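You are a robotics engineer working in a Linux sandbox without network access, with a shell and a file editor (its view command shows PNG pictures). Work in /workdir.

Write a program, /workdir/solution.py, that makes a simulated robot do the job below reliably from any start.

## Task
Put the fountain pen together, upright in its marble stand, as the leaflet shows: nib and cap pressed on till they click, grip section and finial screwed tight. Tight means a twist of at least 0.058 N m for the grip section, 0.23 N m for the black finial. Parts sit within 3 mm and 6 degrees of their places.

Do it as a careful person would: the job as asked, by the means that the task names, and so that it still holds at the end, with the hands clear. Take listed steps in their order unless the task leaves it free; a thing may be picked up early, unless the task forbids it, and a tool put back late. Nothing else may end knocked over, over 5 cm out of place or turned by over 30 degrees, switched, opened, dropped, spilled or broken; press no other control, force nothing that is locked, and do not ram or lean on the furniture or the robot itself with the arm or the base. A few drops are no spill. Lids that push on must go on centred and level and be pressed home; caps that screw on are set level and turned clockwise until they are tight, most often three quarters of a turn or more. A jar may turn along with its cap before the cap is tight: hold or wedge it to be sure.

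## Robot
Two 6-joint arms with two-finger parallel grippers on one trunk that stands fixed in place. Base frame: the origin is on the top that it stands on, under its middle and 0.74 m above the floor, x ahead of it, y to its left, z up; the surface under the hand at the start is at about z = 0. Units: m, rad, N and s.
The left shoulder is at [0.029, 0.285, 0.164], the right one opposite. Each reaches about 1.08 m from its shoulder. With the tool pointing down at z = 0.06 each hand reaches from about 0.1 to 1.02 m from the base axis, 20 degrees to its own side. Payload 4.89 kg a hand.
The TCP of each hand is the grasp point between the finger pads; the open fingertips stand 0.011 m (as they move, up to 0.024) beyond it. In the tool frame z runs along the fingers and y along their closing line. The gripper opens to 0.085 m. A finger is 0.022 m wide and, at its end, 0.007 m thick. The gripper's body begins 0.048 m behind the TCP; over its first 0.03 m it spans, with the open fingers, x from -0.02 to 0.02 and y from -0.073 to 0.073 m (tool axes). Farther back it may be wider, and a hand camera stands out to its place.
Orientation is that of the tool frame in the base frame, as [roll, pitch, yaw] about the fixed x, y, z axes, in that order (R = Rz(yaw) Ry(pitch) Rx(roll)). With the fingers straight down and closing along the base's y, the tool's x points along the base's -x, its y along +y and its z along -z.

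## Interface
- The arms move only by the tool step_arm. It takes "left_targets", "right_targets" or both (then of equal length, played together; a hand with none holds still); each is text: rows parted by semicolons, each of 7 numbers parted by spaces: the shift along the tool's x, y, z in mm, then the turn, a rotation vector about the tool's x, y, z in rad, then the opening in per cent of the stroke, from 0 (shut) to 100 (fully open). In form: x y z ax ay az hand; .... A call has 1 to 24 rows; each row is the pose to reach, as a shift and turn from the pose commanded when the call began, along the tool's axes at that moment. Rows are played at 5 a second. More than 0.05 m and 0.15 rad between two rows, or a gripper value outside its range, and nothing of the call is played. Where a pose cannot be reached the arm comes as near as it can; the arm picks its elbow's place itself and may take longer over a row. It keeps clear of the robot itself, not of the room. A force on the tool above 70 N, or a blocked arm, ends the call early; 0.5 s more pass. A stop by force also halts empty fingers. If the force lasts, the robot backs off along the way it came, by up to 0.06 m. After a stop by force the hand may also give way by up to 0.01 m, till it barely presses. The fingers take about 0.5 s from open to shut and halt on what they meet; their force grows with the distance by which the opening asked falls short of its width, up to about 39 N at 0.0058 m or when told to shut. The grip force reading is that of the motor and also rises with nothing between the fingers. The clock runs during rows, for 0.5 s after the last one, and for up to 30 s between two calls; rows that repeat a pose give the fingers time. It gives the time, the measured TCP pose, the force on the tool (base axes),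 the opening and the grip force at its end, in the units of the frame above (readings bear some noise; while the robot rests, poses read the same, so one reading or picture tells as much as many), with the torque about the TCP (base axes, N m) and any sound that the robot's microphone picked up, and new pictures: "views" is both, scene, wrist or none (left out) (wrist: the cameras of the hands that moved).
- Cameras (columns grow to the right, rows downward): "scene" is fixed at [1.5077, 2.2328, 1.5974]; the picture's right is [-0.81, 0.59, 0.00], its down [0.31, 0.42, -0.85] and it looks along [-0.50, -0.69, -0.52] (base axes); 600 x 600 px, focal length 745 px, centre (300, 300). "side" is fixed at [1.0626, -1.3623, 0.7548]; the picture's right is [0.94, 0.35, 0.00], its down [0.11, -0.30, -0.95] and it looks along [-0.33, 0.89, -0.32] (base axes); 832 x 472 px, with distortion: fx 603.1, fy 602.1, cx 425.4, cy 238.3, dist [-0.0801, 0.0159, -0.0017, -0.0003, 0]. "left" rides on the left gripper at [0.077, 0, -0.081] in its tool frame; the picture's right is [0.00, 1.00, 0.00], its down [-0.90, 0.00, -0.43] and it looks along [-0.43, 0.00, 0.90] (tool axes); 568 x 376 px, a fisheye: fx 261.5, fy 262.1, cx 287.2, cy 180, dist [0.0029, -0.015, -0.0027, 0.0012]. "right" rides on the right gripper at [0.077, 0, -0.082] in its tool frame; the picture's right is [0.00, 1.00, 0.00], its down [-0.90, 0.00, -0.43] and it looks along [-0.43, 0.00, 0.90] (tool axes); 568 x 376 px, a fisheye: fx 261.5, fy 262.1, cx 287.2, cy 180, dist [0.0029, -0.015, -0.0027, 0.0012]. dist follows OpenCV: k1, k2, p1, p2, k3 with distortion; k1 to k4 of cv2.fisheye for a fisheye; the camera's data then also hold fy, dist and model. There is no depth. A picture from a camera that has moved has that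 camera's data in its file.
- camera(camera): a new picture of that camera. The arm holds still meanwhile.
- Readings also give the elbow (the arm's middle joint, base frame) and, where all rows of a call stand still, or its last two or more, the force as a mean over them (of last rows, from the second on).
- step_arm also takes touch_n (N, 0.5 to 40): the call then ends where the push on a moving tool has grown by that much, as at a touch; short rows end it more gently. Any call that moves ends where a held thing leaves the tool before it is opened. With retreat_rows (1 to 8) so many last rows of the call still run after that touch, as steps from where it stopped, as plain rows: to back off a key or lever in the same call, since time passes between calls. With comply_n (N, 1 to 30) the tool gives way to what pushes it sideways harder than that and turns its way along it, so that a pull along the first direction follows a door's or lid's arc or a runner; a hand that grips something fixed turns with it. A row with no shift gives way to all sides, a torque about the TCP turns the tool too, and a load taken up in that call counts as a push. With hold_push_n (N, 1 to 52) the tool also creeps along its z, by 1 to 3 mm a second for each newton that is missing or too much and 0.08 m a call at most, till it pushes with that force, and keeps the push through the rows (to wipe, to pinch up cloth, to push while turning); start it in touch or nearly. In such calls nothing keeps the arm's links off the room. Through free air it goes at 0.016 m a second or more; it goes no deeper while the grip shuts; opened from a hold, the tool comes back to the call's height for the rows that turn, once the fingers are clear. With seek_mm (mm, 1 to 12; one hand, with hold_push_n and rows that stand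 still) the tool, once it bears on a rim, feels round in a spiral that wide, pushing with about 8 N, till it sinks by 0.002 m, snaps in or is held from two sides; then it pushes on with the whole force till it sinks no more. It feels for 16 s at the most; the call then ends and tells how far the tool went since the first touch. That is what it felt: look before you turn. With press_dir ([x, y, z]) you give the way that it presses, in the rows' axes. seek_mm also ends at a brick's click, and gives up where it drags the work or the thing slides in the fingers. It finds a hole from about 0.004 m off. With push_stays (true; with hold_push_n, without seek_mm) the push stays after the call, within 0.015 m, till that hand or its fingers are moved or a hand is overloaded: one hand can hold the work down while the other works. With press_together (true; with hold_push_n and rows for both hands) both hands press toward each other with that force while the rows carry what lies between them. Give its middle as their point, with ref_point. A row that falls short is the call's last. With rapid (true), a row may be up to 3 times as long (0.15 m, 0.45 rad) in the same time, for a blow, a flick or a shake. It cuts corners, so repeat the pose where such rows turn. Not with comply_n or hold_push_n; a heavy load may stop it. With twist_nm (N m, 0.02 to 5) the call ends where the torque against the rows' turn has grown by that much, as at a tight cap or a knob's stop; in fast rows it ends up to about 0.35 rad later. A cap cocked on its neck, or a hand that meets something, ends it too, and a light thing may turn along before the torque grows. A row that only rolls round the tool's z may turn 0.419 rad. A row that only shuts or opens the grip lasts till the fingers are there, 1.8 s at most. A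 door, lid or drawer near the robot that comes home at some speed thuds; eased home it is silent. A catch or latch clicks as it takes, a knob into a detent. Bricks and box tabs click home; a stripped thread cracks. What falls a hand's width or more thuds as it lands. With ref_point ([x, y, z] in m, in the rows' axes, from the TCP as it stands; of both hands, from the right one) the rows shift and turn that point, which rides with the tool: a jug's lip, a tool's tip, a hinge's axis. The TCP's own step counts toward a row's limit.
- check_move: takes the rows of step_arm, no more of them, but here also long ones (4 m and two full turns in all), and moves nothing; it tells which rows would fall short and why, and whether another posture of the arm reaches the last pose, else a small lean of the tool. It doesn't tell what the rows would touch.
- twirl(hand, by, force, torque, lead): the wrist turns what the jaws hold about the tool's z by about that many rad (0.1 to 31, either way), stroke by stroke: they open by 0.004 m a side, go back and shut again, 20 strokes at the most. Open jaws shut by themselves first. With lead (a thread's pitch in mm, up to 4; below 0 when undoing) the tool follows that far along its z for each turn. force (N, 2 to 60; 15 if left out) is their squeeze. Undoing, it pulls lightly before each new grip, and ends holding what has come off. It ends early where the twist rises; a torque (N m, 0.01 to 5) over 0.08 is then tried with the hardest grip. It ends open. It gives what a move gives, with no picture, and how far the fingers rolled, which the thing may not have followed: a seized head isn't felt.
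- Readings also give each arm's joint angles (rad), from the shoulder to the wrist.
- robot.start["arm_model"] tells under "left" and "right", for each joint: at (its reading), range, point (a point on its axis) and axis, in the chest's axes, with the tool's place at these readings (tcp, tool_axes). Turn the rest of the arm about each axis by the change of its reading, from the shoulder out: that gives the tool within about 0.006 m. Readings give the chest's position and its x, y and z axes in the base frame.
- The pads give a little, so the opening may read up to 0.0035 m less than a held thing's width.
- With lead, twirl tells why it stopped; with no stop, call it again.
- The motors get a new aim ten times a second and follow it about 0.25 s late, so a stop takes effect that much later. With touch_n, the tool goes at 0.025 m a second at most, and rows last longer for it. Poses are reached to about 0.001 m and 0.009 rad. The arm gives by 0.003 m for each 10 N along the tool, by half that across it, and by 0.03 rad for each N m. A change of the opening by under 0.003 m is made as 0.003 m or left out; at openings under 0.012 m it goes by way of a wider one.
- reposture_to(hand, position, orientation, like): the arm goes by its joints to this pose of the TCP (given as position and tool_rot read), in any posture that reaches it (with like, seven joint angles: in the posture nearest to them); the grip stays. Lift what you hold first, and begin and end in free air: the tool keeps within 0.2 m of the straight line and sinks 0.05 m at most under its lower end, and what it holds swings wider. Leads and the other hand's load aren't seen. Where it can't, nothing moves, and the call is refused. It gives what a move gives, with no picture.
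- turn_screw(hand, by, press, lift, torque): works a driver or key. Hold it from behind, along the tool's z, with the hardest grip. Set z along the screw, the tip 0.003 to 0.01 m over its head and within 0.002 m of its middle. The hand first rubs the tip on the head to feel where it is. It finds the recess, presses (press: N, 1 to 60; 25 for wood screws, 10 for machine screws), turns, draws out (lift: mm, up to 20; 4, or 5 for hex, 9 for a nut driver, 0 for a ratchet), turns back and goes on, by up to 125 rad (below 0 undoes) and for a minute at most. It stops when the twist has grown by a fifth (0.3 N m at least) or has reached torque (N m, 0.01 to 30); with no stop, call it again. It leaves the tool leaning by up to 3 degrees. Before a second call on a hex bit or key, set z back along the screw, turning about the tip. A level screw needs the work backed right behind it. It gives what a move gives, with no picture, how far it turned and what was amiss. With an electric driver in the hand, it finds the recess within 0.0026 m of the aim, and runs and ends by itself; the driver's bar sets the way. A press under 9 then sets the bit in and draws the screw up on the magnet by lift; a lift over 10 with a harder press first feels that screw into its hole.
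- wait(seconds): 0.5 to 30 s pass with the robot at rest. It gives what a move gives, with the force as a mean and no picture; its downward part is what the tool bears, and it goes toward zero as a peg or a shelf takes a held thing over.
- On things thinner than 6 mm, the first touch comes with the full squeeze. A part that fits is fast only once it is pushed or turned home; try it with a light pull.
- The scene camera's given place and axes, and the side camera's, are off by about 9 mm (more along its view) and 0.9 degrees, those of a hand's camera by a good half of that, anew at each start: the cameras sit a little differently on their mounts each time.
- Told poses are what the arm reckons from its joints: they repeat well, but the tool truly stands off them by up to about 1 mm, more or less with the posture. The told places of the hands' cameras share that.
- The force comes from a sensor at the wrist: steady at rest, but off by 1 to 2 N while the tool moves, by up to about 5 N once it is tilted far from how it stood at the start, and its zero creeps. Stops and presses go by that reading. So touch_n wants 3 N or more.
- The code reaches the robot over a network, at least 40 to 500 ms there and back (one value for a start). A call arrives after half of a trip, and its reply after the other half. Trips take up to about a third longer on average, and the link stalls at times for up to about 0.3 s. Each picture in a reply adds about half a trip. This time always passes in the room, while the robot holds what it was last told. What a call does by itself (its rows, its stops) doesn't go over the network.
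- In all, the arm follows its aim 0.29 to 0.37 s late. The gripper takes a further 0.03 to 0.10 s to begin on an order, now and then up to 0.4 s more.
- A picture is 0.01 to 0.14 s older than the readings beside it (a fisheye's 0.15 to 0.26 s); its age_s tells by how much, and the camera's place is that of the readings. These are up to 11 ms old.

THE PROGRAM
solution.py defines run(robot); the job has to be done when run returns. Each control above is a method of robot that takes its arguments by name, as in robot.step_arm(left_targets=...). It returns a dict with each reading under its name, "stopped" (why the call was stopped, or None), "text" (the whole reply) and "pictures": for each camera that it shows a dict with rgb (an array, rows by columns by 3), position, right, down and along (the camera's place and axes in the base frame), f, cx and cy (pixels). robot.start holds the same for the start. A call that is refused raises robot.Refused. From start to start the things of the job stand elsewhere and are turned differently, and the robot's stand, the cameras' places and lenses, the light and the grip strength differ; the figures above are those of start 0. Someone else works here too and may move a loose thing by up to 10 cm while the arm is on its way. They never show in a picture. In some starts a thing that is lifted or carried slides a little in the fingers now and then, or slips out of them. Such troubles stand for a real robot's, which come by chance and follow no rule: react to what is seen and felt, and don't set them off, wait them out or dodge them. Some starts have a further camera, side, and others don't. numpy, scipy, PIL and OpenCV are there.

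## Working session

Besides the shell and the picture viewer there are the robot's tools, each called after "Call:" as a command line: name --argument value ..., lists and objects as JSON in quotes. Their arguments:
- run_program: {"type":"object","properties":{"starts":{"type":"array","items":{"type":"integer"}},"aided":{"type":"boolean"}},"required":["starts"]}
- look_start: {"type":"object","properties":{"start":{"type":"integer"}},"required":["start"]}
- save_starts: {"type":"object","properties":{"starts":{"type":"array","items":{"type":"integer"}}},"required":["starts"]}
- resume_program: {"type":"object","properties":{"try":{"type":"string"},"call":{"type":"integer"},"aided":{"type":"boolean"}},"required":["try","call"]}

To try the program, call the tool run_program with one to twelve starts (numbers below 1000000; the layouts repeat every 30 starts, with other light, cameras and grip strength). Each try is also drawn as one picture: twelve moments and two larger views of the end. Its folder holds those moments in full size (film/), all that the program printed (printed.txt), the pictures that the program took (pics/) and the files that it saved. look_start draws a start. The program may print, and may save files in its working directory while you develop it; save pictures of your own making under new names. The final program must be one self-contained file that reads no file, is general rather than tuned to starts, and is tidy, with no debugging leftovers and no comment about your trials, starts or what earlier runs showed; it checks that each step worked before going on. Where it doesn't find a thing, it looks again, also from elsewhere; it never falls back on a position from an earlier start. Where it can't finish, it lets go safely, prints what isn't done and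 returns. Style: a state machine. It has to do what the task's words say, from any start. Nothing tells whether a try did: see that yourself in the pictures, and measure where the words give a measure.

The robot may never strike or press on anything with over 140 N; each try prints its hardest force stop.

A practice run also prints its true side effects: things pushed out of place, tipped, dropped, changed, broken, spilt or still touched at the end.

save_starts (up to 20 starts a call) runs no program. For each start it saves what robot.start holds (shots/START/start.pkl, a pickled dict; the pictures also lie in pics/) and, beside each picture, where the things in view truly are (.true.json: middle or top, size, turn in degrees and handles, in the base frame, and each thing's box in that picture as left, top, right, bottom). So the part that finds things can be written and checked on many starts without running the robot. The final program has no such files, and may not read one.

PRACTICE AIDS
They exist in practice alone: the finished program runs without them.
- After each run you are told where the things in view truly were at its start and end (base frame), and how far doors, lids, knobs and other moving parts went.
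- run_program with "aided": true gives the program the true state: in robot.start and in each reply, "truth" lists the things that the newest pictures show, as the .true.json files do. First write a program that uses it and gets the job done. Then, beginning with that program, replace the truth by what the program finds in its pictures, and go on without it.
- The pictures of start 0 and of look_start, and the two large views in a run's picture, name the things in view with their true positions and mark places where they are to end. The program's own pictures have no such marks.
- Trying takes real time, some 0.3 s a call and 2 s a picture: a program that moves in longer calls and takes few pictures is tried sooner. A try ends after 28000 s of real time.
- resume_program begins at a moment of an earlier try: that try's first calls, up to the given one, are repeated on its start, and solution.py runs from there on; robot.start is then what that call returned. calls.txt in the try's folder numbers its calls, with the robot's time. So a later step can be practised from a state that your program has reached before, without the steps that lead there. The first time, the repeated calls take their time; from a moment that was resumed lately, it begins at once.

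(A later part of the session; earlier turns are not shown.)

```bash
cd /workdir; cat src/s60_plan.py; cat src/s85_work.py
```

```text
# ---------------------------------------------------------------------------
# What is where, and ways for the arms among it
# ---------------------------------------------------------------------------

class Scene:
    """Where things are believed to be.

    site: the board's first pose, from which the surroundings are reckoned;
    loose: the poses of parts that lie about; pen: those of parts on the stand, in its frame;
    held: for a hand, its part and that part's pose in the tool; untouched: the parts that may still
    stand in their holders, even where the pictures leave that in doubt."""

    def __init__(self):
        self.site = self.board = self.stand = None
        self.loose, self.pen, self.held = {}, {}, {}
        self.untouched = {part for part in PARTS if part.holder is not None}

    def move_board(self, board):
        carried = board @ inv(self.board)
        self.board, self.stand = board, carried @ self.stand
        self.loose = {part: carried @ T for part, T in self.loose.items()}

    def pegs(self):
        return [(shape, self.board @ T) for shape, T in PEGS]

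    def on_stand(self, without=()):
        return [(shape, self.stand @ T) for shape, T in STAND + [(p.shape, T) for p, T in self.pen.items() if p not in without]]

    def lying_about(self, without=()):
        return [(part.shape, T) for part, T in self.loose.items() if part not in without]

    def bodies(self, without=()):
        """The pegs, the stand and the parts that are not in a hand, as (shape, pose)."""
        return self.pegs() + self.on_stand(without) + self.lying_about(without)

    def solids(self, without=(), blanket=0.0):
        """With a blanket, the mat counts as so much higher, for what may lie on it unseen."""
        doubtful = [(part.shape, self.board @ part.holder) for part in PARTS if part in self.untouched and part not in without]
        boxes = [(self.site @ T, half, margin) for T, half, margin in SURROUNDINGS]
        return Solids.of(self.bodies(without) + doubtful, boxes + [(self.board @ MAT_BOX[0], MAT_BOX[1], blanket)])

    def pen_top(self):
        return max(T[2, 3] + part.length for part, T in self.pen.items())

    def on_axis(self, height, spin=0.0):
        return self.stand @ pose(height * EZ) @ turn(EZ, spin)


class Space:
    """The room that one arm has at an opening, with a load (part, pose in the tool) or without."""

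    def __init__(self, rig, hand, solids, width, load=None, other=None):
        self.arm, self.solids, self.other = rig.arms[hand], solids, other
        self.gripper = hand_balls(width)
        if load is not None:
            self.gripper = np.vstack([placed(load[1], load[0].balls), self.gripper])

    def cover(self, q):
        """Balls that cover the links and the gripper, and both as the robot keeps them from its other arm."""
        T, chain = self.arm.forward(q)
        links, gripper = link_balls(chain), placed(T, self.gripper)
        kept = np.vstack([links, gripper])
        kept[FOREARM, 3] += 0.01
        return links, gripper, kept

    def room_at(self, q):
        links, gripper, kept = self.cover(q)
        return min(self.solids.room(np.vstack([links, gripper])), room_between(gripper, links[LONG_LINKS]) - 0.025,
                   self.arm.ahead(q) - 0.16, room_between(kept, self.other) - 0.004)

    def room(self, *poses):
        """The least room at some poses; it is -1 where one is out of reach."""
        joints = [self.arm.joints(T) for T in poses]
        return -1.0 if any(q is None for q in joints) else min(self.room_at(q) for q in joints)

    def leg(self, a, b, pace=1.0):
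        """Joint angles on a straight way, a row apart, slow at both ends."""
        poses = [self.arm.forward(a + t * (b - a))[0] for t in np.linspace(0, 1, 9)]
        steps = [inv(A) @ B for A, B in zip(poses, poses[1:])]
        rows = 8 * max(max(np.linalg.norm(S[:3, 3]) / 0.044, np.linalg.norm(rotvec(S)) / 0.135) for S in steps)
        speeds = np.array([0.25, 0.6] + [1.0] * int(max(rows * pace - 0.5, 0)) + [0.6, 0.25])
        return [a + t * (b - a) for t in np.cumsum(speeds) / speeds.sum()]

    def route(self, start, goal, margin):
        """Poses, a row apart, along a way that keeps a margin except near its ends; None if none is found."""
        ends = [self.arm.joints(start, strict=False), self.arm.joints(goal)]
        if ends[0] is None or ends[1] is None or self.room_at(ends[1]) < 0:
            return None
        slack = [self.room_at(q) - 0.001 for q in ends]

        def clear(q):
            allowed = [room + 0.05 * np.abs(q - end).max() for room, end in zip(slack, ends)]
            return self.room_at(q) >= min(margin, *allowed)

        def free(corners):
            return all(clear(q) for a, b in zip(corners, corners[1:]) for q in self.leg(a, b, pace=2.5))

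        def exits(T, q):
            """(rank, joint angles) at a pose, and at poses drawn up and back from it."""
            drawn = [self.arm.joints(shifted(backed(T, back), up * EZ)) for back, up in ((0, 0.05), (0, 0.11), (0.08, 0.05), (0.1, 0.17))]
            return [(rank, q) for rank, q in enumerate([q] + drawn) if q is not None]

        pairs = itertools.product(exits(start, ends[0]), exits(goal, ends[1]))
        detours = [(a[1], b[1]) for a, b in sorted(pairs, key=lambda pair: pair[0][0] + pair[1][0])]
        chance = np.random.default_rng(0)
        for attempt in range(len(detours) + 100):
            first, last = detours[attempt % len(detours)]
            between = []
            if attempt >= len(detours):
                via = first + chance.uniform(0.2, 0.8) * (last - first) + chance.normal(0, 0.1 + attempt / 250, 6)
                between = [np.clip(via, self.arm.low, self.arm.high)]
            corners = [ends[0], first, *between, last, ends[1]]
            corners = [ends[0]] + [b for a, b in zip(corners, corners[1:]) if np.abs(b - a).max() > 1e-6]
            if all(clear(q) for q in between) and free(corners):
                way = [self.arm.forward(q)[0] for a, b in zip(corners, corners[1:]) for q in self.leg(a, b)]
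                return way or [goal]
        return None


BLANKET = 0.018


class Mover:
    """Takes the hands from place to place."""

    PARKED = {hand: pose([0.32, 0.29 * SIDE[hand], 0.52]) @ aimed(0, 0) for hand in HANDS}

    def __init__(self, rig, scene):
        self.rig, self.scene = rig, scene

    def swept(self, hand, poses, width=None):
        """Balls that cover an arm and its load in some poses."""
        space = Space(self.rig, hand, None, self.rig.width(hand) if width is None else width, self.scene.held.get(hand))
        return np.vstack([space.cover(space.arm.joints(T, strict=False))[2] for T in poses])

    def space(self, hand, width, without=(), other=None, load=None, blanket=0.0):
        """other: balls that cover the other arm; if none are given, it is taken to be parked."""
        if other is None:
            other = self.swept(OTHER[hand], [self.PARKED[OTHER[hand]]], STROKE)
        return Space(self.rig, hand, self.scene.solids(without, blanket), width, load, other)

    def try_go(self, hand, goal, opening=None):
        """Go to a pose, if there is a free way; the jaws go to an opening meanwhile."""
        rig = self.rig
        opening = rig.opening[hand] if opening is None else opening
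        other = self.swept(OTHER[hand], [rig.tool(OTHER[hand])])
        space = self.space(hand, max(opening, rig.width(hand)), other=other, load=self.scene.held.get(hand), blanket=BLANKET)
        way = space.route(rig.tool(hand), goal, 0.015) or space.route(rig.tool(hand), goal, 0.004)
        if way is None:
            return False
        rig.opening[hand] = opening
        stopped = rig.play(hand, way)
        if stopped not in (None, SHORT):
            raise Trouble(f"the {hand} arm was stopped on its way: {stopped}")
        return not stopped

    def go(self, hand, goal, opening=None):
        """The same, with the other arm parked first."""
        return self.make_way(OTHER[hand]) and self.try_go(hand, goal, opening)

    def parked(self, hand):
        return np.linalg.norm((self.rig.tool(hand) - self.PARKED[hand])[:3, 3]) < 0.02

    def park(self, hand):
        return self.parked(hand) or self.try_go(hand, self.PARKED[hand])

    def make_way(self, hand):
        """Park a hand; if the other one shuts it in, that goes first."""
        return self.park(hand) or (self.park(OTHER[hand]) and self.park(hand))


# ---------------------------------------------------------------------------
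# What the hands do
# ---------------------------------------------------------------------------

EMPTY = 0.002           # jaws that are shut to less than this hold nothing
LIKELY, SURE = 0.3, 0.45    # merits of a sighting
GLIMPSED, SEEN, WELL_SEEN = 0.3, 0.41, 0.6  # shares of a part's edges that a fit has found


def rolling(degrees, pace, sink=0.0):
    count = min(int(abs(degrees) / pace) + 1, 22)
    return [pose(share * sink * EZ) @ turn(EZ, share * degrees) for share in np.arange(1, count + 1) / count]


class Worker:
    def __init__(self, robot):
        self.rig, self.scene = Rig(robot), Scene()
        self.mover = Mover(self.rig, self.scene)
        self.planner = Planner(self.mover)

    # Looking

    def look(self, hand):
        return self.rig.look(hand, mat_points(self.scene.board))

    def view_of(self, point, distances, liking):
        """A picture of a place on the board from above, or None."""
        marks = ring_marks(pose(point), 0.012, 0.004)
        bodies = self.scene.bodies(without=self.scene.loose)
        for hand in HANDS if point[1] > 0 else HANDS[::-1]:
            places = self.planner.lookouts(hand, marks, bodies, None, (58, 70), distances, liking)
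            if any(self.mover.go(hand, T, STROKE) for T in itertools.islice(places, 5)):
                return self.look(hand)
        return None

    def post(self, worker, tools, width, marks, liking):
        """Post the other hand where it sees some marks on the pen, clear of a hand that works in some poses."""
        hand, swept = OTHER[worker], self.mover.swept(worker, tools + [self.rig.tool(worker)], width + GAPE)
        places = self.planner.lookouts(hand, marks, [(hand_shape(width), tools[0])], swept, (12, 22, 35, 48), (0.11, 0.13, 0.16, 0.2, 0.25), liking)
        if not any(self.mover.try_go(hand, T, STROKE) for T in itertools.islice(places, 12)):
            self.mover.park(hand)

    def surround(self, part, azimuth):
        """Post both hands where they see a part on the pen, looking about along an azimuth."""
        marks = ring_marks(self.scene.stand @ self.scene.pen[part], part.width / 2, part.length - 0.006, part.length + 0.002)
        for hand in HANDS:
            toward = heading(azimuth + 45 * SIDE[hand])
            self.post(hand, [self.rig.tool(hand)], self.rig.width(hand), marks, lambda along: 1.2 + along @ toward)

    def best_fit(self, views, hand, part, guesses, enough):
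        """Fit the pen with a part that is on it or held over it, from the best of some guesses."""
        fits = []
        for guess in guesses:
            fits += [PenFit(self.rig, self.scene, views, hand, part if part in self.scene.pen else None, guess, spans)
                     for spans in ((4, 3, 2.5, 2, 2), (10, 7, 5, 3.5, 2.5, 2, 2))]
            best = max(fits, key=lambda fit: np.prod(fit.support_of(part)) * fit.support()[0])
            if best.support_of(part)[0] > enough:
                break
        return best

    def fit_pen(self, hand, part, guesses, enough=WELL_SEEN):
        """Look with both hands, and make that fit."""
        fit = self.best_fit([self.look(h) for h in HANDS], hand, part, guesses, enough)
        if fit.stand_missing():
            raise Moved("the stand is not where it was")
        self.scene.stand = fit.level_stand()
        return fit

    # Taking and letting go

    def holding(self, hand):
        return self.rig.width(hand) > EMPTY

    def grip(self, hand, width):
        """Shut the jaws on something of a known width; if they meet none, they open and draw back."""
        opening = self.rig.opening[hand]
        self.rig.jaws(hand, 0)
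        found = self.rig.width(hand)
        if not max(width - 0.0035, EMPTY) < found < width + 0.002:
            self.let_go(hand, opening)
            raise Trouble(f"the {hand} jaws shut to {found / MM:.1f} mm, not {width / MM:.1f}")

    def let_go(self, hand, opening, by=HOVER):
        self.rig.jaws(hand, opening)
        self.rig.shift(hand, -by * self.rig.tool(hand)[:3, 2])

    def reach(self, hand, tool, exactly=False):
        """Go along the fingers to a pose, gently at the end."""
        rig, start = self.rig, self.rig.tool(hand)
        *aside, distance = (inv(start) @ tool)[:3, 3]
        if np.hypot(*aside) > 0.015 or distance > 0.1:
            raise Trouble(f"the {hand} hand is not in line with its grasp")
        stopped = rig.slide(hand, backed(tool, distance - 0.005))
        if exactly:
            rig.settle(hand, backed(tool, distance - 0.005), np.zeros(3), -tool[:3, 2])
        stopped = stopped or rig.shift(hand, (inv(rig.tool(hand)) @ tool)[2, 3] * tool[:3, 2], 0.004, touch_n=5)
        short = (inv(rig.tool(hand)) @ tool)[2, 3]
        if stopped:
            rig.shift(hand, -(0.0008 if short < 0.0015 else distance - short) * tool[:3, 2])
        if stopped and short >= 0.0015:
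            raise Trouble(f"the {hand} hand met something {short / MM:.0f} mm short of its grasp")

    def take(self, part, grasp):
        """From above a loose part: see that it is still there, grasp it and lift it."""
        rig, scene, hand = self.rig, self.scene, grasp.hand
        hold = inv(grasp.tool) @ scene.loose[part]
        others = scene.bodies([part]) + [(SHEET, scene.board)]
        P, fit = refine(part, scene.loose[part], [self.look(hand)], others, level=True)
        if fit.support()[0] < GLIMPSED and len(fit.owner) > 20:
            raise Trouble(f"the {part.name} is not where it was")
        scene.loose[part] = P
        self.reach(hand, P @ inv(hold))
        self.grip(hand, grasp.width)
        scene.held[hand] = part, hold
        del scene.loose[part]
        scene.untouched.discard(part)
        self.carefully(hand, rig.shift(hand, 0.04 * EZ))

    def on_pen(self, hand):
        """The pose, from the stand, of what a hand holds, if that is about in line with the pen; else None."""
        T = inv(self.scene.stand) @ self.rig.tool(hand) @ self.scene.held[hand][1]
        return T if np.hypot(*T[:2, 3]) < 0.03 else None

    def draw_up(self, hand):
        """Lift what a hand holds straight off the pen."""
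        T = self.on_pen(hand)
        lacking = 0 if T is None else top_station(self.scene.held[hand][0]) - T[2, 3]
        if lacking > 0.004:
            self.carefully(hand, self.rig.shift(hand, lacking * EZ))

    def push(self, part, shove):
        """From above, put shut fingers beside a loose part and push it along."""
        rig, hand = self.rig, shove.hand
        self.reach(hand, shove.tool, exactly=True)
        rig.shift(hand, shove.travel, 0.004, touch_n=5)
        rig.shift(hand, -0.003 * unit(shove.travel))
        rig.shift(hand, -HOVER * shove.tool[:3, 2])
        rig.jaws(hand, GAPE)
        self.scene.loose[part] = shove.outcome

    def carefully(self, hand, stopped):
        if stopped or not self.holding(hand):
            raise Trouble(f"the {hand} hand's load: {stopped or 'gone'}")

    def set_down(self, hand, P):
        """From above, lower what a hand holds to a pose on the mat, and leave it there."""
        rig, (part, hold) = self.rig, self.scene.held[hand]
        rig.shift(hand, (P[2, 3] - (rig.tool(hand) @ hold)[2, 3]) * EZ, 0.003, touch_n=4)
        del self.scene.held[hand]
        self.scene.loose[part] = P
        self.let_go(hand, rig.width(hand) + GAPE)

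    # Work on the pen from above

    def overlook(self, hand, azimuth):
        """Bring a hand's camera right over the pen, if it gets there."""
        eye = self.scene.on_axis(self.scene.pen_top() + 0.06)
        return any(self.mover.go(hand, eye @ aimed(azimuth + aside, 0) @ pose(-MOUNT[:3, 3])) for aside in (0, 40, -40, 80, -80))

    def headroom(self, part):
        """How far a hand has to rise from its grip on a part of the pen to be clear above it all."""
        return self.scene.pen_top() - self.scene.pen[part][2, 3] - part.lows[0] + 0.015

    def over(self, part, azimuth):
        """The pose in which a hand waits over a part of the pen, and the one in which it grips it."""
        tool = self.scene.stand @ from_above(part, self.scene.pen[part][2, 3], azimuth)
        return backed(tool, self.headroom(part)), tool

    def hover(self, hand, part, azimuth):
        if not any(go(hand, self.over(part, azimuth)[0], part.width + GAPE) for go in (self.mover.try_go, self.mover.go)):
            raise Trouble(f"the {hand} hand finds no way to the {part.name}")

    def seize(self, hand, part, azimuth, axis):
        """From over it, grip a part of the pen on the axis that a fit has given."""
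        self.reach(hand, axis @ from_above(part, self.scene.pen[part][2, 3], azimuth), exactly=True)
        self.grip(hand, part.width)

    def release(self, hand, part):
        self.let_go(hand, part.width + GAPE, self.headroom(part))

    def roll(self, hand, degrees, pace, sink=0.0, lift=0.0, **options):
        """Turn a hand clockwise by so many degrees a row, sinking along or lifted meanwhile.

        Gives how far it went, and whether it was stopped."""
        before, rows = self.rig.tool(hand), rolling(degrees, pace, sink)
        if lift:
            rows = [backed(row, lift) for row in [pose()] + rows] + rows[-1:]
        stopped = self.rig.rows(hand, rows, **options)
        return spin_of(inv(before) @ self.rig.tool(hand)), stopped not in (None, SHORT)

    def stroke(self, hand, part, degrees, pace, twist):
        """One stroke of screwing, from a grip to a new one; gives the same as roll."""
        done, stopped = self.roll(hand, degrees, pace, PITCH * degrees / 360, twist_nm=twist)
        back = rolling(-done, 23)
        rows = [pose()] + back + back[-1:] * 3
        self.rig.rows(hand, rows, [part.width + GAPE] * (len(rows) - 1) + [0])
        return done, stopped
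```

```bash
cd /workdir; cat src/s80_grasp.py
```

```text
# ---------------------------------------------------------------------------
# Choosing how to take a part, where to lay it down, and from where to watch it
# ---------------------------------------------------------------------------

PAD_HALF, PAD_LENGTH = 0.011, 0.0375
GAPE, TIGHT_GAPE = 0.009, 0.005
HOVER = 0.05
DEPTHS = np.array([11, 8, 6.5, 5.5, 4.5, 3.8, 3.2, 2.6, 2.1]) * MM
# Open places on the board, best first.
SPOTS = [(0.125, 0.0)] + [(x, side * y) for x, y in ((0.13, 0.05), (0.04, 0.16), (0.155, 0.16), (0.05, 0.28), (0.14, 0.28))
                          for side in (1, -1)]


def grasp_pose(part, lean, azimuth, spin, low, depth):
    """The tool in a part's frame; its pads cover the axis from a height up, and reach by a depth past it."""
    T, forward = aimed(azimuth, lean, spin), heading(azimuth)
    cosine, sine = np.cos(np.radians(lean)), np.sin(np.radians(lean))
    edge = min(depth / max(cosine, 1e-6), 2 * PAD_HALF)
    corner = depth * forward + (low + edge * sine - (depth - edge * cosine) * cosine / max(sine, 1e-6)) * EZ
    return shifted(T, corner - finger_tip(part.width) * T[:3, 2] - PAD_HALF * (cosine * forward + sine * EZ))


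def from_above(part, height, azimuth):
    """The tool on a part whose foot is at some height on the pen, from the pen's axis."""
    return shifted(grasp_pose(part, 0, azimuth, 0, part.lows[0], PAD_HALF), height * EZ)


def bearing(part, grasp):
    """The length along which the pads bear on a part, well inside their edges."""
    x, _, z = apply(inv(grasp), np.outer(np.linspace(*part.zone, 41), EZ)).T
    beyond = z - finger_tip(part.width)
    return np.ptp(part.zone) * np.mean((np.abs(x) < PAD_HALF - MM) & (beyond < -MM) & (beyond > -PAD_LENGTH))


def contacts(skin):
    """Where jaws that close along y meet some points, given from the middle of their tips, and how well
    they then hold: 0 unless they press on places that face each other well inside the pads, and up to 1."""
    x, y, z = skin[(np.abs(skin[:, 0]) < PAD_HALF + MM) & (skin[:, 2] < 0.5 * MM)].T
    if len(y) < 8 or not 0.002 < np.ptp(y) < 0.032:
        return 0.0, 0.0, 0.0
    inset = np.minimum(PAD_HALF - MM - np.abs(x), -z)
    a, b = (np.flatnonzero((gap < 0.15 * MM) & (inset > 1.5 * MM)) for gap in (y - y.min(), y.max() - y))
    facing = np.hypot(x[a, None] - x[b], z[a, None] - z[b]) < MM + 0.1 * np.ptp(y)
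    return y.min(), y.max(), min(np.minimum(inset[a, None], inset[b])[facing].max(initial=0) / 0.006, 1)


def beside_fingers(tool, points):
    """How far some points are to the side of shut fingers; those beyond their tips are not in their way."""
    x, y, z = np.abs(apply(inv(tool), points)).T
    return np.where(z < finger_tip(0) - MM, np.maximum(x - PAD_HALF, y - 0.0075), 1.0)


def clear_of_pads(tool, width, points):
    """How far some points stay from the pads while these shut to a width."""
    x, y, z = apply(inv(tool), points).T
    return np.max([np.abs(x) - PAD_HALF, width / 2 - np.abs(y), z - finger_tip(width)], axis=0).min()


def yielded(skin, tool, things):
    """The least move on the level that frees some points from shut fingers and from fixed things; None if they jam."""
    move, radius = pose(), np.linalg.norm(skin.std(0))

    def room(points):
        return np.minimum(beside_fingers(tool, points), things.distances(points).min(0) + MM)

    for _ in range(12):
        points = apply(move, skin)
        rooms = room(points)
        point, depth = points[rooms.argmin()], -rooms.min()
        if depth < 0.2 * MM:
            return move
        normal = (room(point + 1e-5 * np.array([EX, EY])) + depth) / 1e-5
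        if depth > 0.003 or not 0.3 < normal @ normal < 3:
            break
        lever = np.cross(point - points.mean(0), [*normal, 0])[2] / radius
        move = about(points.mean(0), np.r_[normal, 0, 0, 0, lever / radius] * depth / (normal @ normal + lever ** 2)) @ move
    return None


def top_station(part):
    """The height of a part's foot at which all of it is clear above the pen."""
    pen_top = max([SOCKET.bounds[1, 2]] + [p.seat + p.length for p in PARTS[:PARTS.index(part)]])
    return pen_top + 0.016 - part.shape.bounds[0, 2]


def ring_marks(T, radius, *heights):
    return apply(T, [radius * heading(phi) + z * EZ for phi in range(0, 360, 60) for z in heights])


@dataclasses.dataclass(eq=False)
class Grasp:
    merit: float
    tool: np.ndarray
    width: float
    opening: float
    style: tuple = None     # grasps of one style need the same room at the pen
    hand: str = None
    travel: tuple = (0, 0, 0)       # for a shove: how the tool moves on,
    outcome: np.ndarray = None      # and the pose in which it should leave the part


def best_first(grasps):
    return sorted(grasps, key=lambda grasp: -grasp.merit)


class Planner:
    def __init__(self, mover):
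        self.mover, self.rig, self.scene = mover, mover.rig, mover.scene

    def approach(self, solids, tool, width):
        """(merit, opening) for jaws that come down round something; None if they don't fit."""
        for gape in (GAPE, TIGHT_GAPE):
            jaws = hand_balls(width + gape)
            around = solids.room(np.vstack([placed(backed(tool, by), jaws) for by in (0.012, 0.03)]))
            if around > 1.5 * MM and solids.room(placed(tool, np.vstack([jaws, hand_balls(width)]))) > 0.9 * MM:
                return min(around / 0.01, 0.6) + gape / 0.015, width + gape
        return None

    def grips(self, part, P):
        """The ways in which the jaws fit round a part in some pose, so as to put it on the pen."""
        upright = abs(P[2, 2]) > 0.9
        azimuths = azimuth_of(P[0] if upright else -P[2]) + (np.arange(0, 360, 15) if upright else np.arange(-36, 37, 12))
        solids = self.scene.solids(without=[part]).near(P[:3, 3], 0.2)
        own = Solids([(pose(middle), half, 0.0) for middle, half in part.shape.boxes()]) if part.shape.boxes() else None
        pads = np.vstack([hand_balls(part.width + TIGHT_GAPE), hand_balls(part.width)])
        pads = pads[pads[:, 3] == 0]
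        found = []
        for lean, azimuth, low, spin in itertools.product(part.leans, azimuths, part.lows, (0, 180)):
            R = P[:3, :3] @ aimed(azimuth, lean)[:3, :3]
            if R[2, 2] > -0.6 or (spin and not lean):
                continue
            for depth in DEPTHS if lean else DEPTHS[:1]:
                G = grasp_pose(part, lean, azimuth, spin, low, depth)
                if solids.room(placed(P @ G, pads)) > 0.95 * MM and (own is None or own.room(placed(G, pads)) > 0.3 * MM):
                    break
            else:
                continue
            borne = bearing(part, G) / min(np.ptp(part.zone), 0.012)
            way_in = self.approach(solids, P @ G, part.width) if borne > 0.35 else None
            if way_in:
                merit = min(borne, 1) + min(2 * depth / part.width, 0.7) + way_in[0] - 1.5 * abs(R[2, 1]) - lean / 300
                found.append(Grasp(merit, P @ G, part.width, way_in[1], (lean, spin, low, depth)))
        return best_first(found)

    def pinches(self, part, P):
        """The ways in which the jaws can lift a part at all, anywhere along it or by its ends; plain ones first.

        One that stands on its head is taken aslant, so that it can be laid on its side."""
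        solids = self.scene.solids(without=[part]).near(P[:3, 3], 0.2)
        skin = apply(P, part.skin)
        azimuths = azimuth_of(P[:3, 2]) + np.arange(0, 360, 15 if abs(P[2, 2]) > 0.9 else 90)
        tiers = [([0], [0]), ([-15, 15, -30, 30, -45, 45], [0]), ([0, -20, 20, -40, 40], [-10, 10, -20, 20])]
        for pitches, rolls in [([-50, 50], [0])] * bool(P[2, 2] < -0.9) + tiers:
            found = []
            for azimuth, pitch, roll in grid(azimuths, pitches, rolls):
                frame = pose(apply(P, part.zone.mean() * EZ)) @ aimed(azimuth, pitch) @ turn(EX, roll)
                local = apply(inv(frame), skin)
                for middle in np.arange(-0.032, 0.033, 0.004):
                    for tip in local[:, 2].max() - np.array([1, 2, 3, 4, 5.5, 7, 10, 13]) * MM:
                        left, right, hold = contacts(local - [middle, 0, tip])
                        tool = frame @ pose([middle, (left + right) / 2, tip - finger_tip(right - left)])
                        way_in = hold and self.approach(solids, tool, right - left)
                        if way_in:
                            merit = way_in[0] + hold - abs(middle) / 0.02 - (right - left) / 0.06 - abs(pitch) / 100 - abs(roll) / 40
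                            found.append(Grasp(merit, tool, right - left, way_in[1]))
                            break
            yield from best_first(found)

    def shoves(self, part, P):
        """The ways in which shut fingers can push a part out into the open."""
        scene, jaws, skin = self.scene, hand_balls(0), apply(P, part.skin[::3])
        things, solids = Solids.of(scene.bodies([part])), scene.solids([part]).near(P[:3, 3], 0.2)
        own, middle = Solids.of([(part.shape, P)]), skin.mean(0)
        floor = ground(scene.board, middle)

        def openness(points):
            inside = (MAT_BOX[1] - np.abs(apply(inv(scene.board @ MAT_BOX[0]), points)))[:, :2].min()
            return min(things.distances(points).min(), inside - 0.01, 0.03)

        found, before = [], openness(skin)
        for azimuth, spin, (toward, lean), aside in itertools.product(
                range(0, 360, 15), (0, 90), ((0, 0), (0, 20), (90, 20), (-90, 20)), np.arange(-0.024, 0.025, 0.003)):
            way, tool = heading(azimuth), aimed(azimuth + toward, lean, spin)
            tips = apply(tool, jaws[jaws[:, 3] == 0, :3])
            tool = shifted(tool, (middle - finger_tip(0) * tool[:3, 2] + aside * np.cross(EZ, way)) * [1, 1, 0]
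                           + (floor + 0.0015 - tips[:, 2].min()) * EZ)
            track = [shifted(tool, along * way) for along in np.arange(-0.06, 0.11, 0.0025)]
            first = next((i for i, T in enumerate(track[:30]) if beside_fingers(T, skin).min() < 0.003), 0) - 1
            descent = np.vstack([placed(backed(track[first], by), jaws) for by in (0, 0.012, 0.03)])
            if first < 0 or min(solids.room(descent), own.room(descent)) < 1.4 * MM:
                continue
            move, best = pose(), None
            for T in track[first:first + 32]:
                step = yielded(apply(move, skin), T, things)
                if step is None or solids.room(placed(T, jaws)) < 1.4 * MM:
                    break
                move, travel = step @ move, (T - track[first])[:3, 3]
                gain = openness(apply(move, skin)) - before
                merit = gain / 0.01 - np.linalg.norm(rotvec(move)) / 2 - np.linalg.norm(travel) / 0.1 - lean / 100
                if gain > 0.002 and (best is None or merit > best.merit):
                    best = Grasp(merit, track[first], 0.0, 0.0, travel=travel, outcome=move @ P)
            found += [best, dataclasses.replace(best, tool=best.tool @ turn(EZ, 180))] if best else []
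        return best_first(found)

    def reachable(self, part, grasps):
        """Some grasps, each with every hand that can reach it."""
        space = functools.cache(lambda hand, opening, blanket: self.mover.space(hand, opening, [part], blanket=blanket))
        for grasp in grasps:
            for hand in HANDS if grasp.tool[1, 3] > 0 else HANDS[::-1]:
                room, room_above = (space(hand, grasp.opening, blanket).room for blanket in (0.0, BLANKET))
                end = shifted(grasp.tool, grasp.travel)
                if room(grasp.tool, end) > 0 and room_above(backed(grasp.tool, HOVER), backed(end, HOVER), shifted(end, 0.04 * EZ)) > 0.002:
                    yield dataclasses.replace(grasp, hand=hand)

    def spins(self, hand, part, hold):
        """(room, spin) for the turns about the pen's axis in which a hand can put on what it holds."""
        scene = self.scene
        if scene.solids([part]).room(placed(scene.on_axis(part.release) @ inv(hold), hand_balls(part.width))) < 0.2 * MM:
            return []
        space, found = self.mover.space(hand, part.width + GAPE, [part, *scene.pen], blanket=BLANKET), []
        for spin in np.arange(-180, 180, 10):
            tools = [scene.on_axis(height, spin) @ inv(hold) for height in (part.release, top_station(part) + 0.01)]
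            room = space.room(*tools, backed(tools[0], 0.035))
            if room > 0.006:
                joints = space.arm.joints(tools[0])
                found.append((min(room, 0.03, 0.1 * min(*(joints - space.arm.low), *(space.arm.high - joints))), spin))
        return sorted(found, key=lambda item: -item[0] + abs(item[1]) * (1e-4 if part.front else 1e-7))

    def direct(self, part, P, rooms):
        """Grasps from which a part can go straight onto the pen; rooms keeps the room there by hand and style."""
        for grasp in self.reachable(part, self.grips(part, P)):
            key = grasp.hand, grasp.style
            if key not in rooms:
                rooms[key] = max([room for room, _ in self.spins(grasp.hand, part, inv(grasp.tool) @ P)], default=0)
            if rooms[key]:
                grasp.merit += rooms[key] / 0.06
                yield grasp

    def resting_places(self, hand, part, hold, lay, rooms):
        """Poses in which a hand can lay down a part: the way it lay, for a direct grasp to follow; or else anyhow."""
        scene = self.scene
        space = self.mover.space(hand, part.width + GAPE, [part])
        things = Solids.of(scene.bodies([part]))
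        tiers = [(levelled(part, lay), 2.4), (levelled(part, lay), 0.0), *[(rest, 0.0) for rest in part.rests]]
        for way, least in tiers + [(aimed(0, 0) @ hold, None)]:
            for (x, y), yaw in itertools.product(SPOTS, sorted(range(-180, 180, 30), key=abs)):
                P = turn(EZ, yaw) @ way
                P = grounded(part, shifted(P, apply(scene.board, [x, y, 0]) - part.middle(P)), scene.board)
                tool = P @ inv(hold)
                if (things.room(placed(P, part.balls)) > 0.02 and space.room(shifted(tool, 0.006 * EZ)) > 0.002
                        and space.room(shifted(tool, 0.04 * EZ), backed(tool, HOVER)) > 0.006
                        and (least is None or any(grasp.merit > least for grasp in itertools.islice(self.direct(part, P, rooms), 3)))):
                    yield P

    def lookouts(self, hand, marks, bodies, other, dips, distances, liking):
        """Poses from which a hand's camera sees some marks past some bodies, best first.

        other: balls of the other arm; liking: how good a direction of view is."""
        space, target = self.mover.space(hand, STROKE, other=other, blanket=BLANKET), marks.mean(0)
        eyes = []
        for azimuth, dip, distance in grid(np.arange(0, 360, 15), dips, distances):
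            along = heading(azimuth) * np.cos(np.radians(dip)) - EZ * np.sin(np.radians(dip))
            eye = target - distance * along
            beyond = trace(bodies, eye, unit(marks - eye))[0] - np.linalg.norm(marks - eye, axis=1)
            seen = np.mean(np.where(beyond > 0.1, 1.0, 0.7) * (beyond > 0))
            eyes.append((seen ** 2 * liking(along) / (distance + 0.1), eye, along))
        for _, eye, along in sorted(eyes, key=lambda item: -item[0]):
            best, most = None, 0.005
            for pitch, roll in itertools.product((-5, -20, 8), (180, 0, 120, -120, 60, -60, 90, -90)):
                T = pose(eye, axes(along, np.cross(along, EZ))) @ turn(EZ, roll) @ turn(EX, pitch) @ inv(MOUNT)
                if most < 0.012 and (room := space.room(T)) > most:
                    best, most = T, room
            if best is not None:
                yield best

    def twist(self, hand, part, azimuths, by, other=None):
        """(azimuth, degrees): where a hand from above can turn a part farthest toward a given turn; or None."""
        space = self.mover.space(hand, part.width + GAPE, self.scene.pen, other)

        @functools.cache
        def wrist(azimuth):
            tools = [self.scene.stand @ from_above(part, part.seat + up, azimuth) for up in (0, part.thread + 0.035)]
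            return space.arm.joints(tools[0])[5] if space.room(*tools) > 0.006 else np.nan

        def reach(azimuth):
            turned, step = 0, 10 * np.sign(by)
            while abs(turned) < abs(by) and abs(wrist((azimuth + turned + step) % 360) - wrist((azimuth + turned) % 360)) < 1:
                turned += step
            return np.clip(turned, -abs(by), abs(by))

        ways = [(azimuth, reach(azimuth)) for azimuth in azimuths if not np.isnan(wrist(azimuth % 360))]
        return max(ways, key=lambda way: abs(way[1]) - 2 * abs(wrist(way[0] % 360)), default=None)

    def holds(self, part, heights):
        """(hand, pose from the pen's axis) of the ways to hold a part of the pen from the side, roomiest first."""
        scene, found = self.scene, []
        others = np.vstack([apply(T, other.skin) for other, T in scene.pen.items() if other is not part])
        for hand in HANDS:
            space = self.mover.space(hand, part.width + 2 * GAPE, scene.pen, blanket=BLANKET)
            for lean, azimuth, height in grid((90, 82, 74), np.arange(0, 360, 6), heights):
                H = pose(height * EZ) @ backed(aimed(azimuth, lean, 180), finger_tip(part.width) - 0.01)
                joints = space.arm.joints(scene.stand @ H)
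                spare = -1 if joints is None else clear_of_pads(H, part.width, others)
                room = -1 if spare < 0.9 * MM else space.room(*[scene.stand @ backed(H, by) for by in (0, 0.02, 0.04)])
                if room > 0.005:
                    slack = min(*(joints - space.arm.low), *(space.arm.high - joints))
                    found.append((min(room, 0.015, 0.1 * slack) + lean * 1e-4 + 6 * min(spare, 2 * MM), hand, H))
        return [(hand, H) for _, hand, H in sorted(found, key=lambda item: -item[0])]

    def teams(self, part):
        """(holding hand, its pose from the pen's axis, (first azimuth, stroke) for the other) to screw a part on."""
        base, heights = COUNTERHOLD[part]
        found = []
        for hand, H in self.holds(base, heights)[:40]:
            other = self.mover.swept(hand, [self.scene.stand @ H], base.width + GAPE)
            way = self.twist(OTHER[hand], part, np.arange(0, 360, 10), -160, other)
            if way and way[1] <= -50:
                found.append((min(-way[1], 120) - 1.5 * len(found), hand, H, way))
        return [team[1:] for team in sorted(found, key=lambda team: -team[0])]
```

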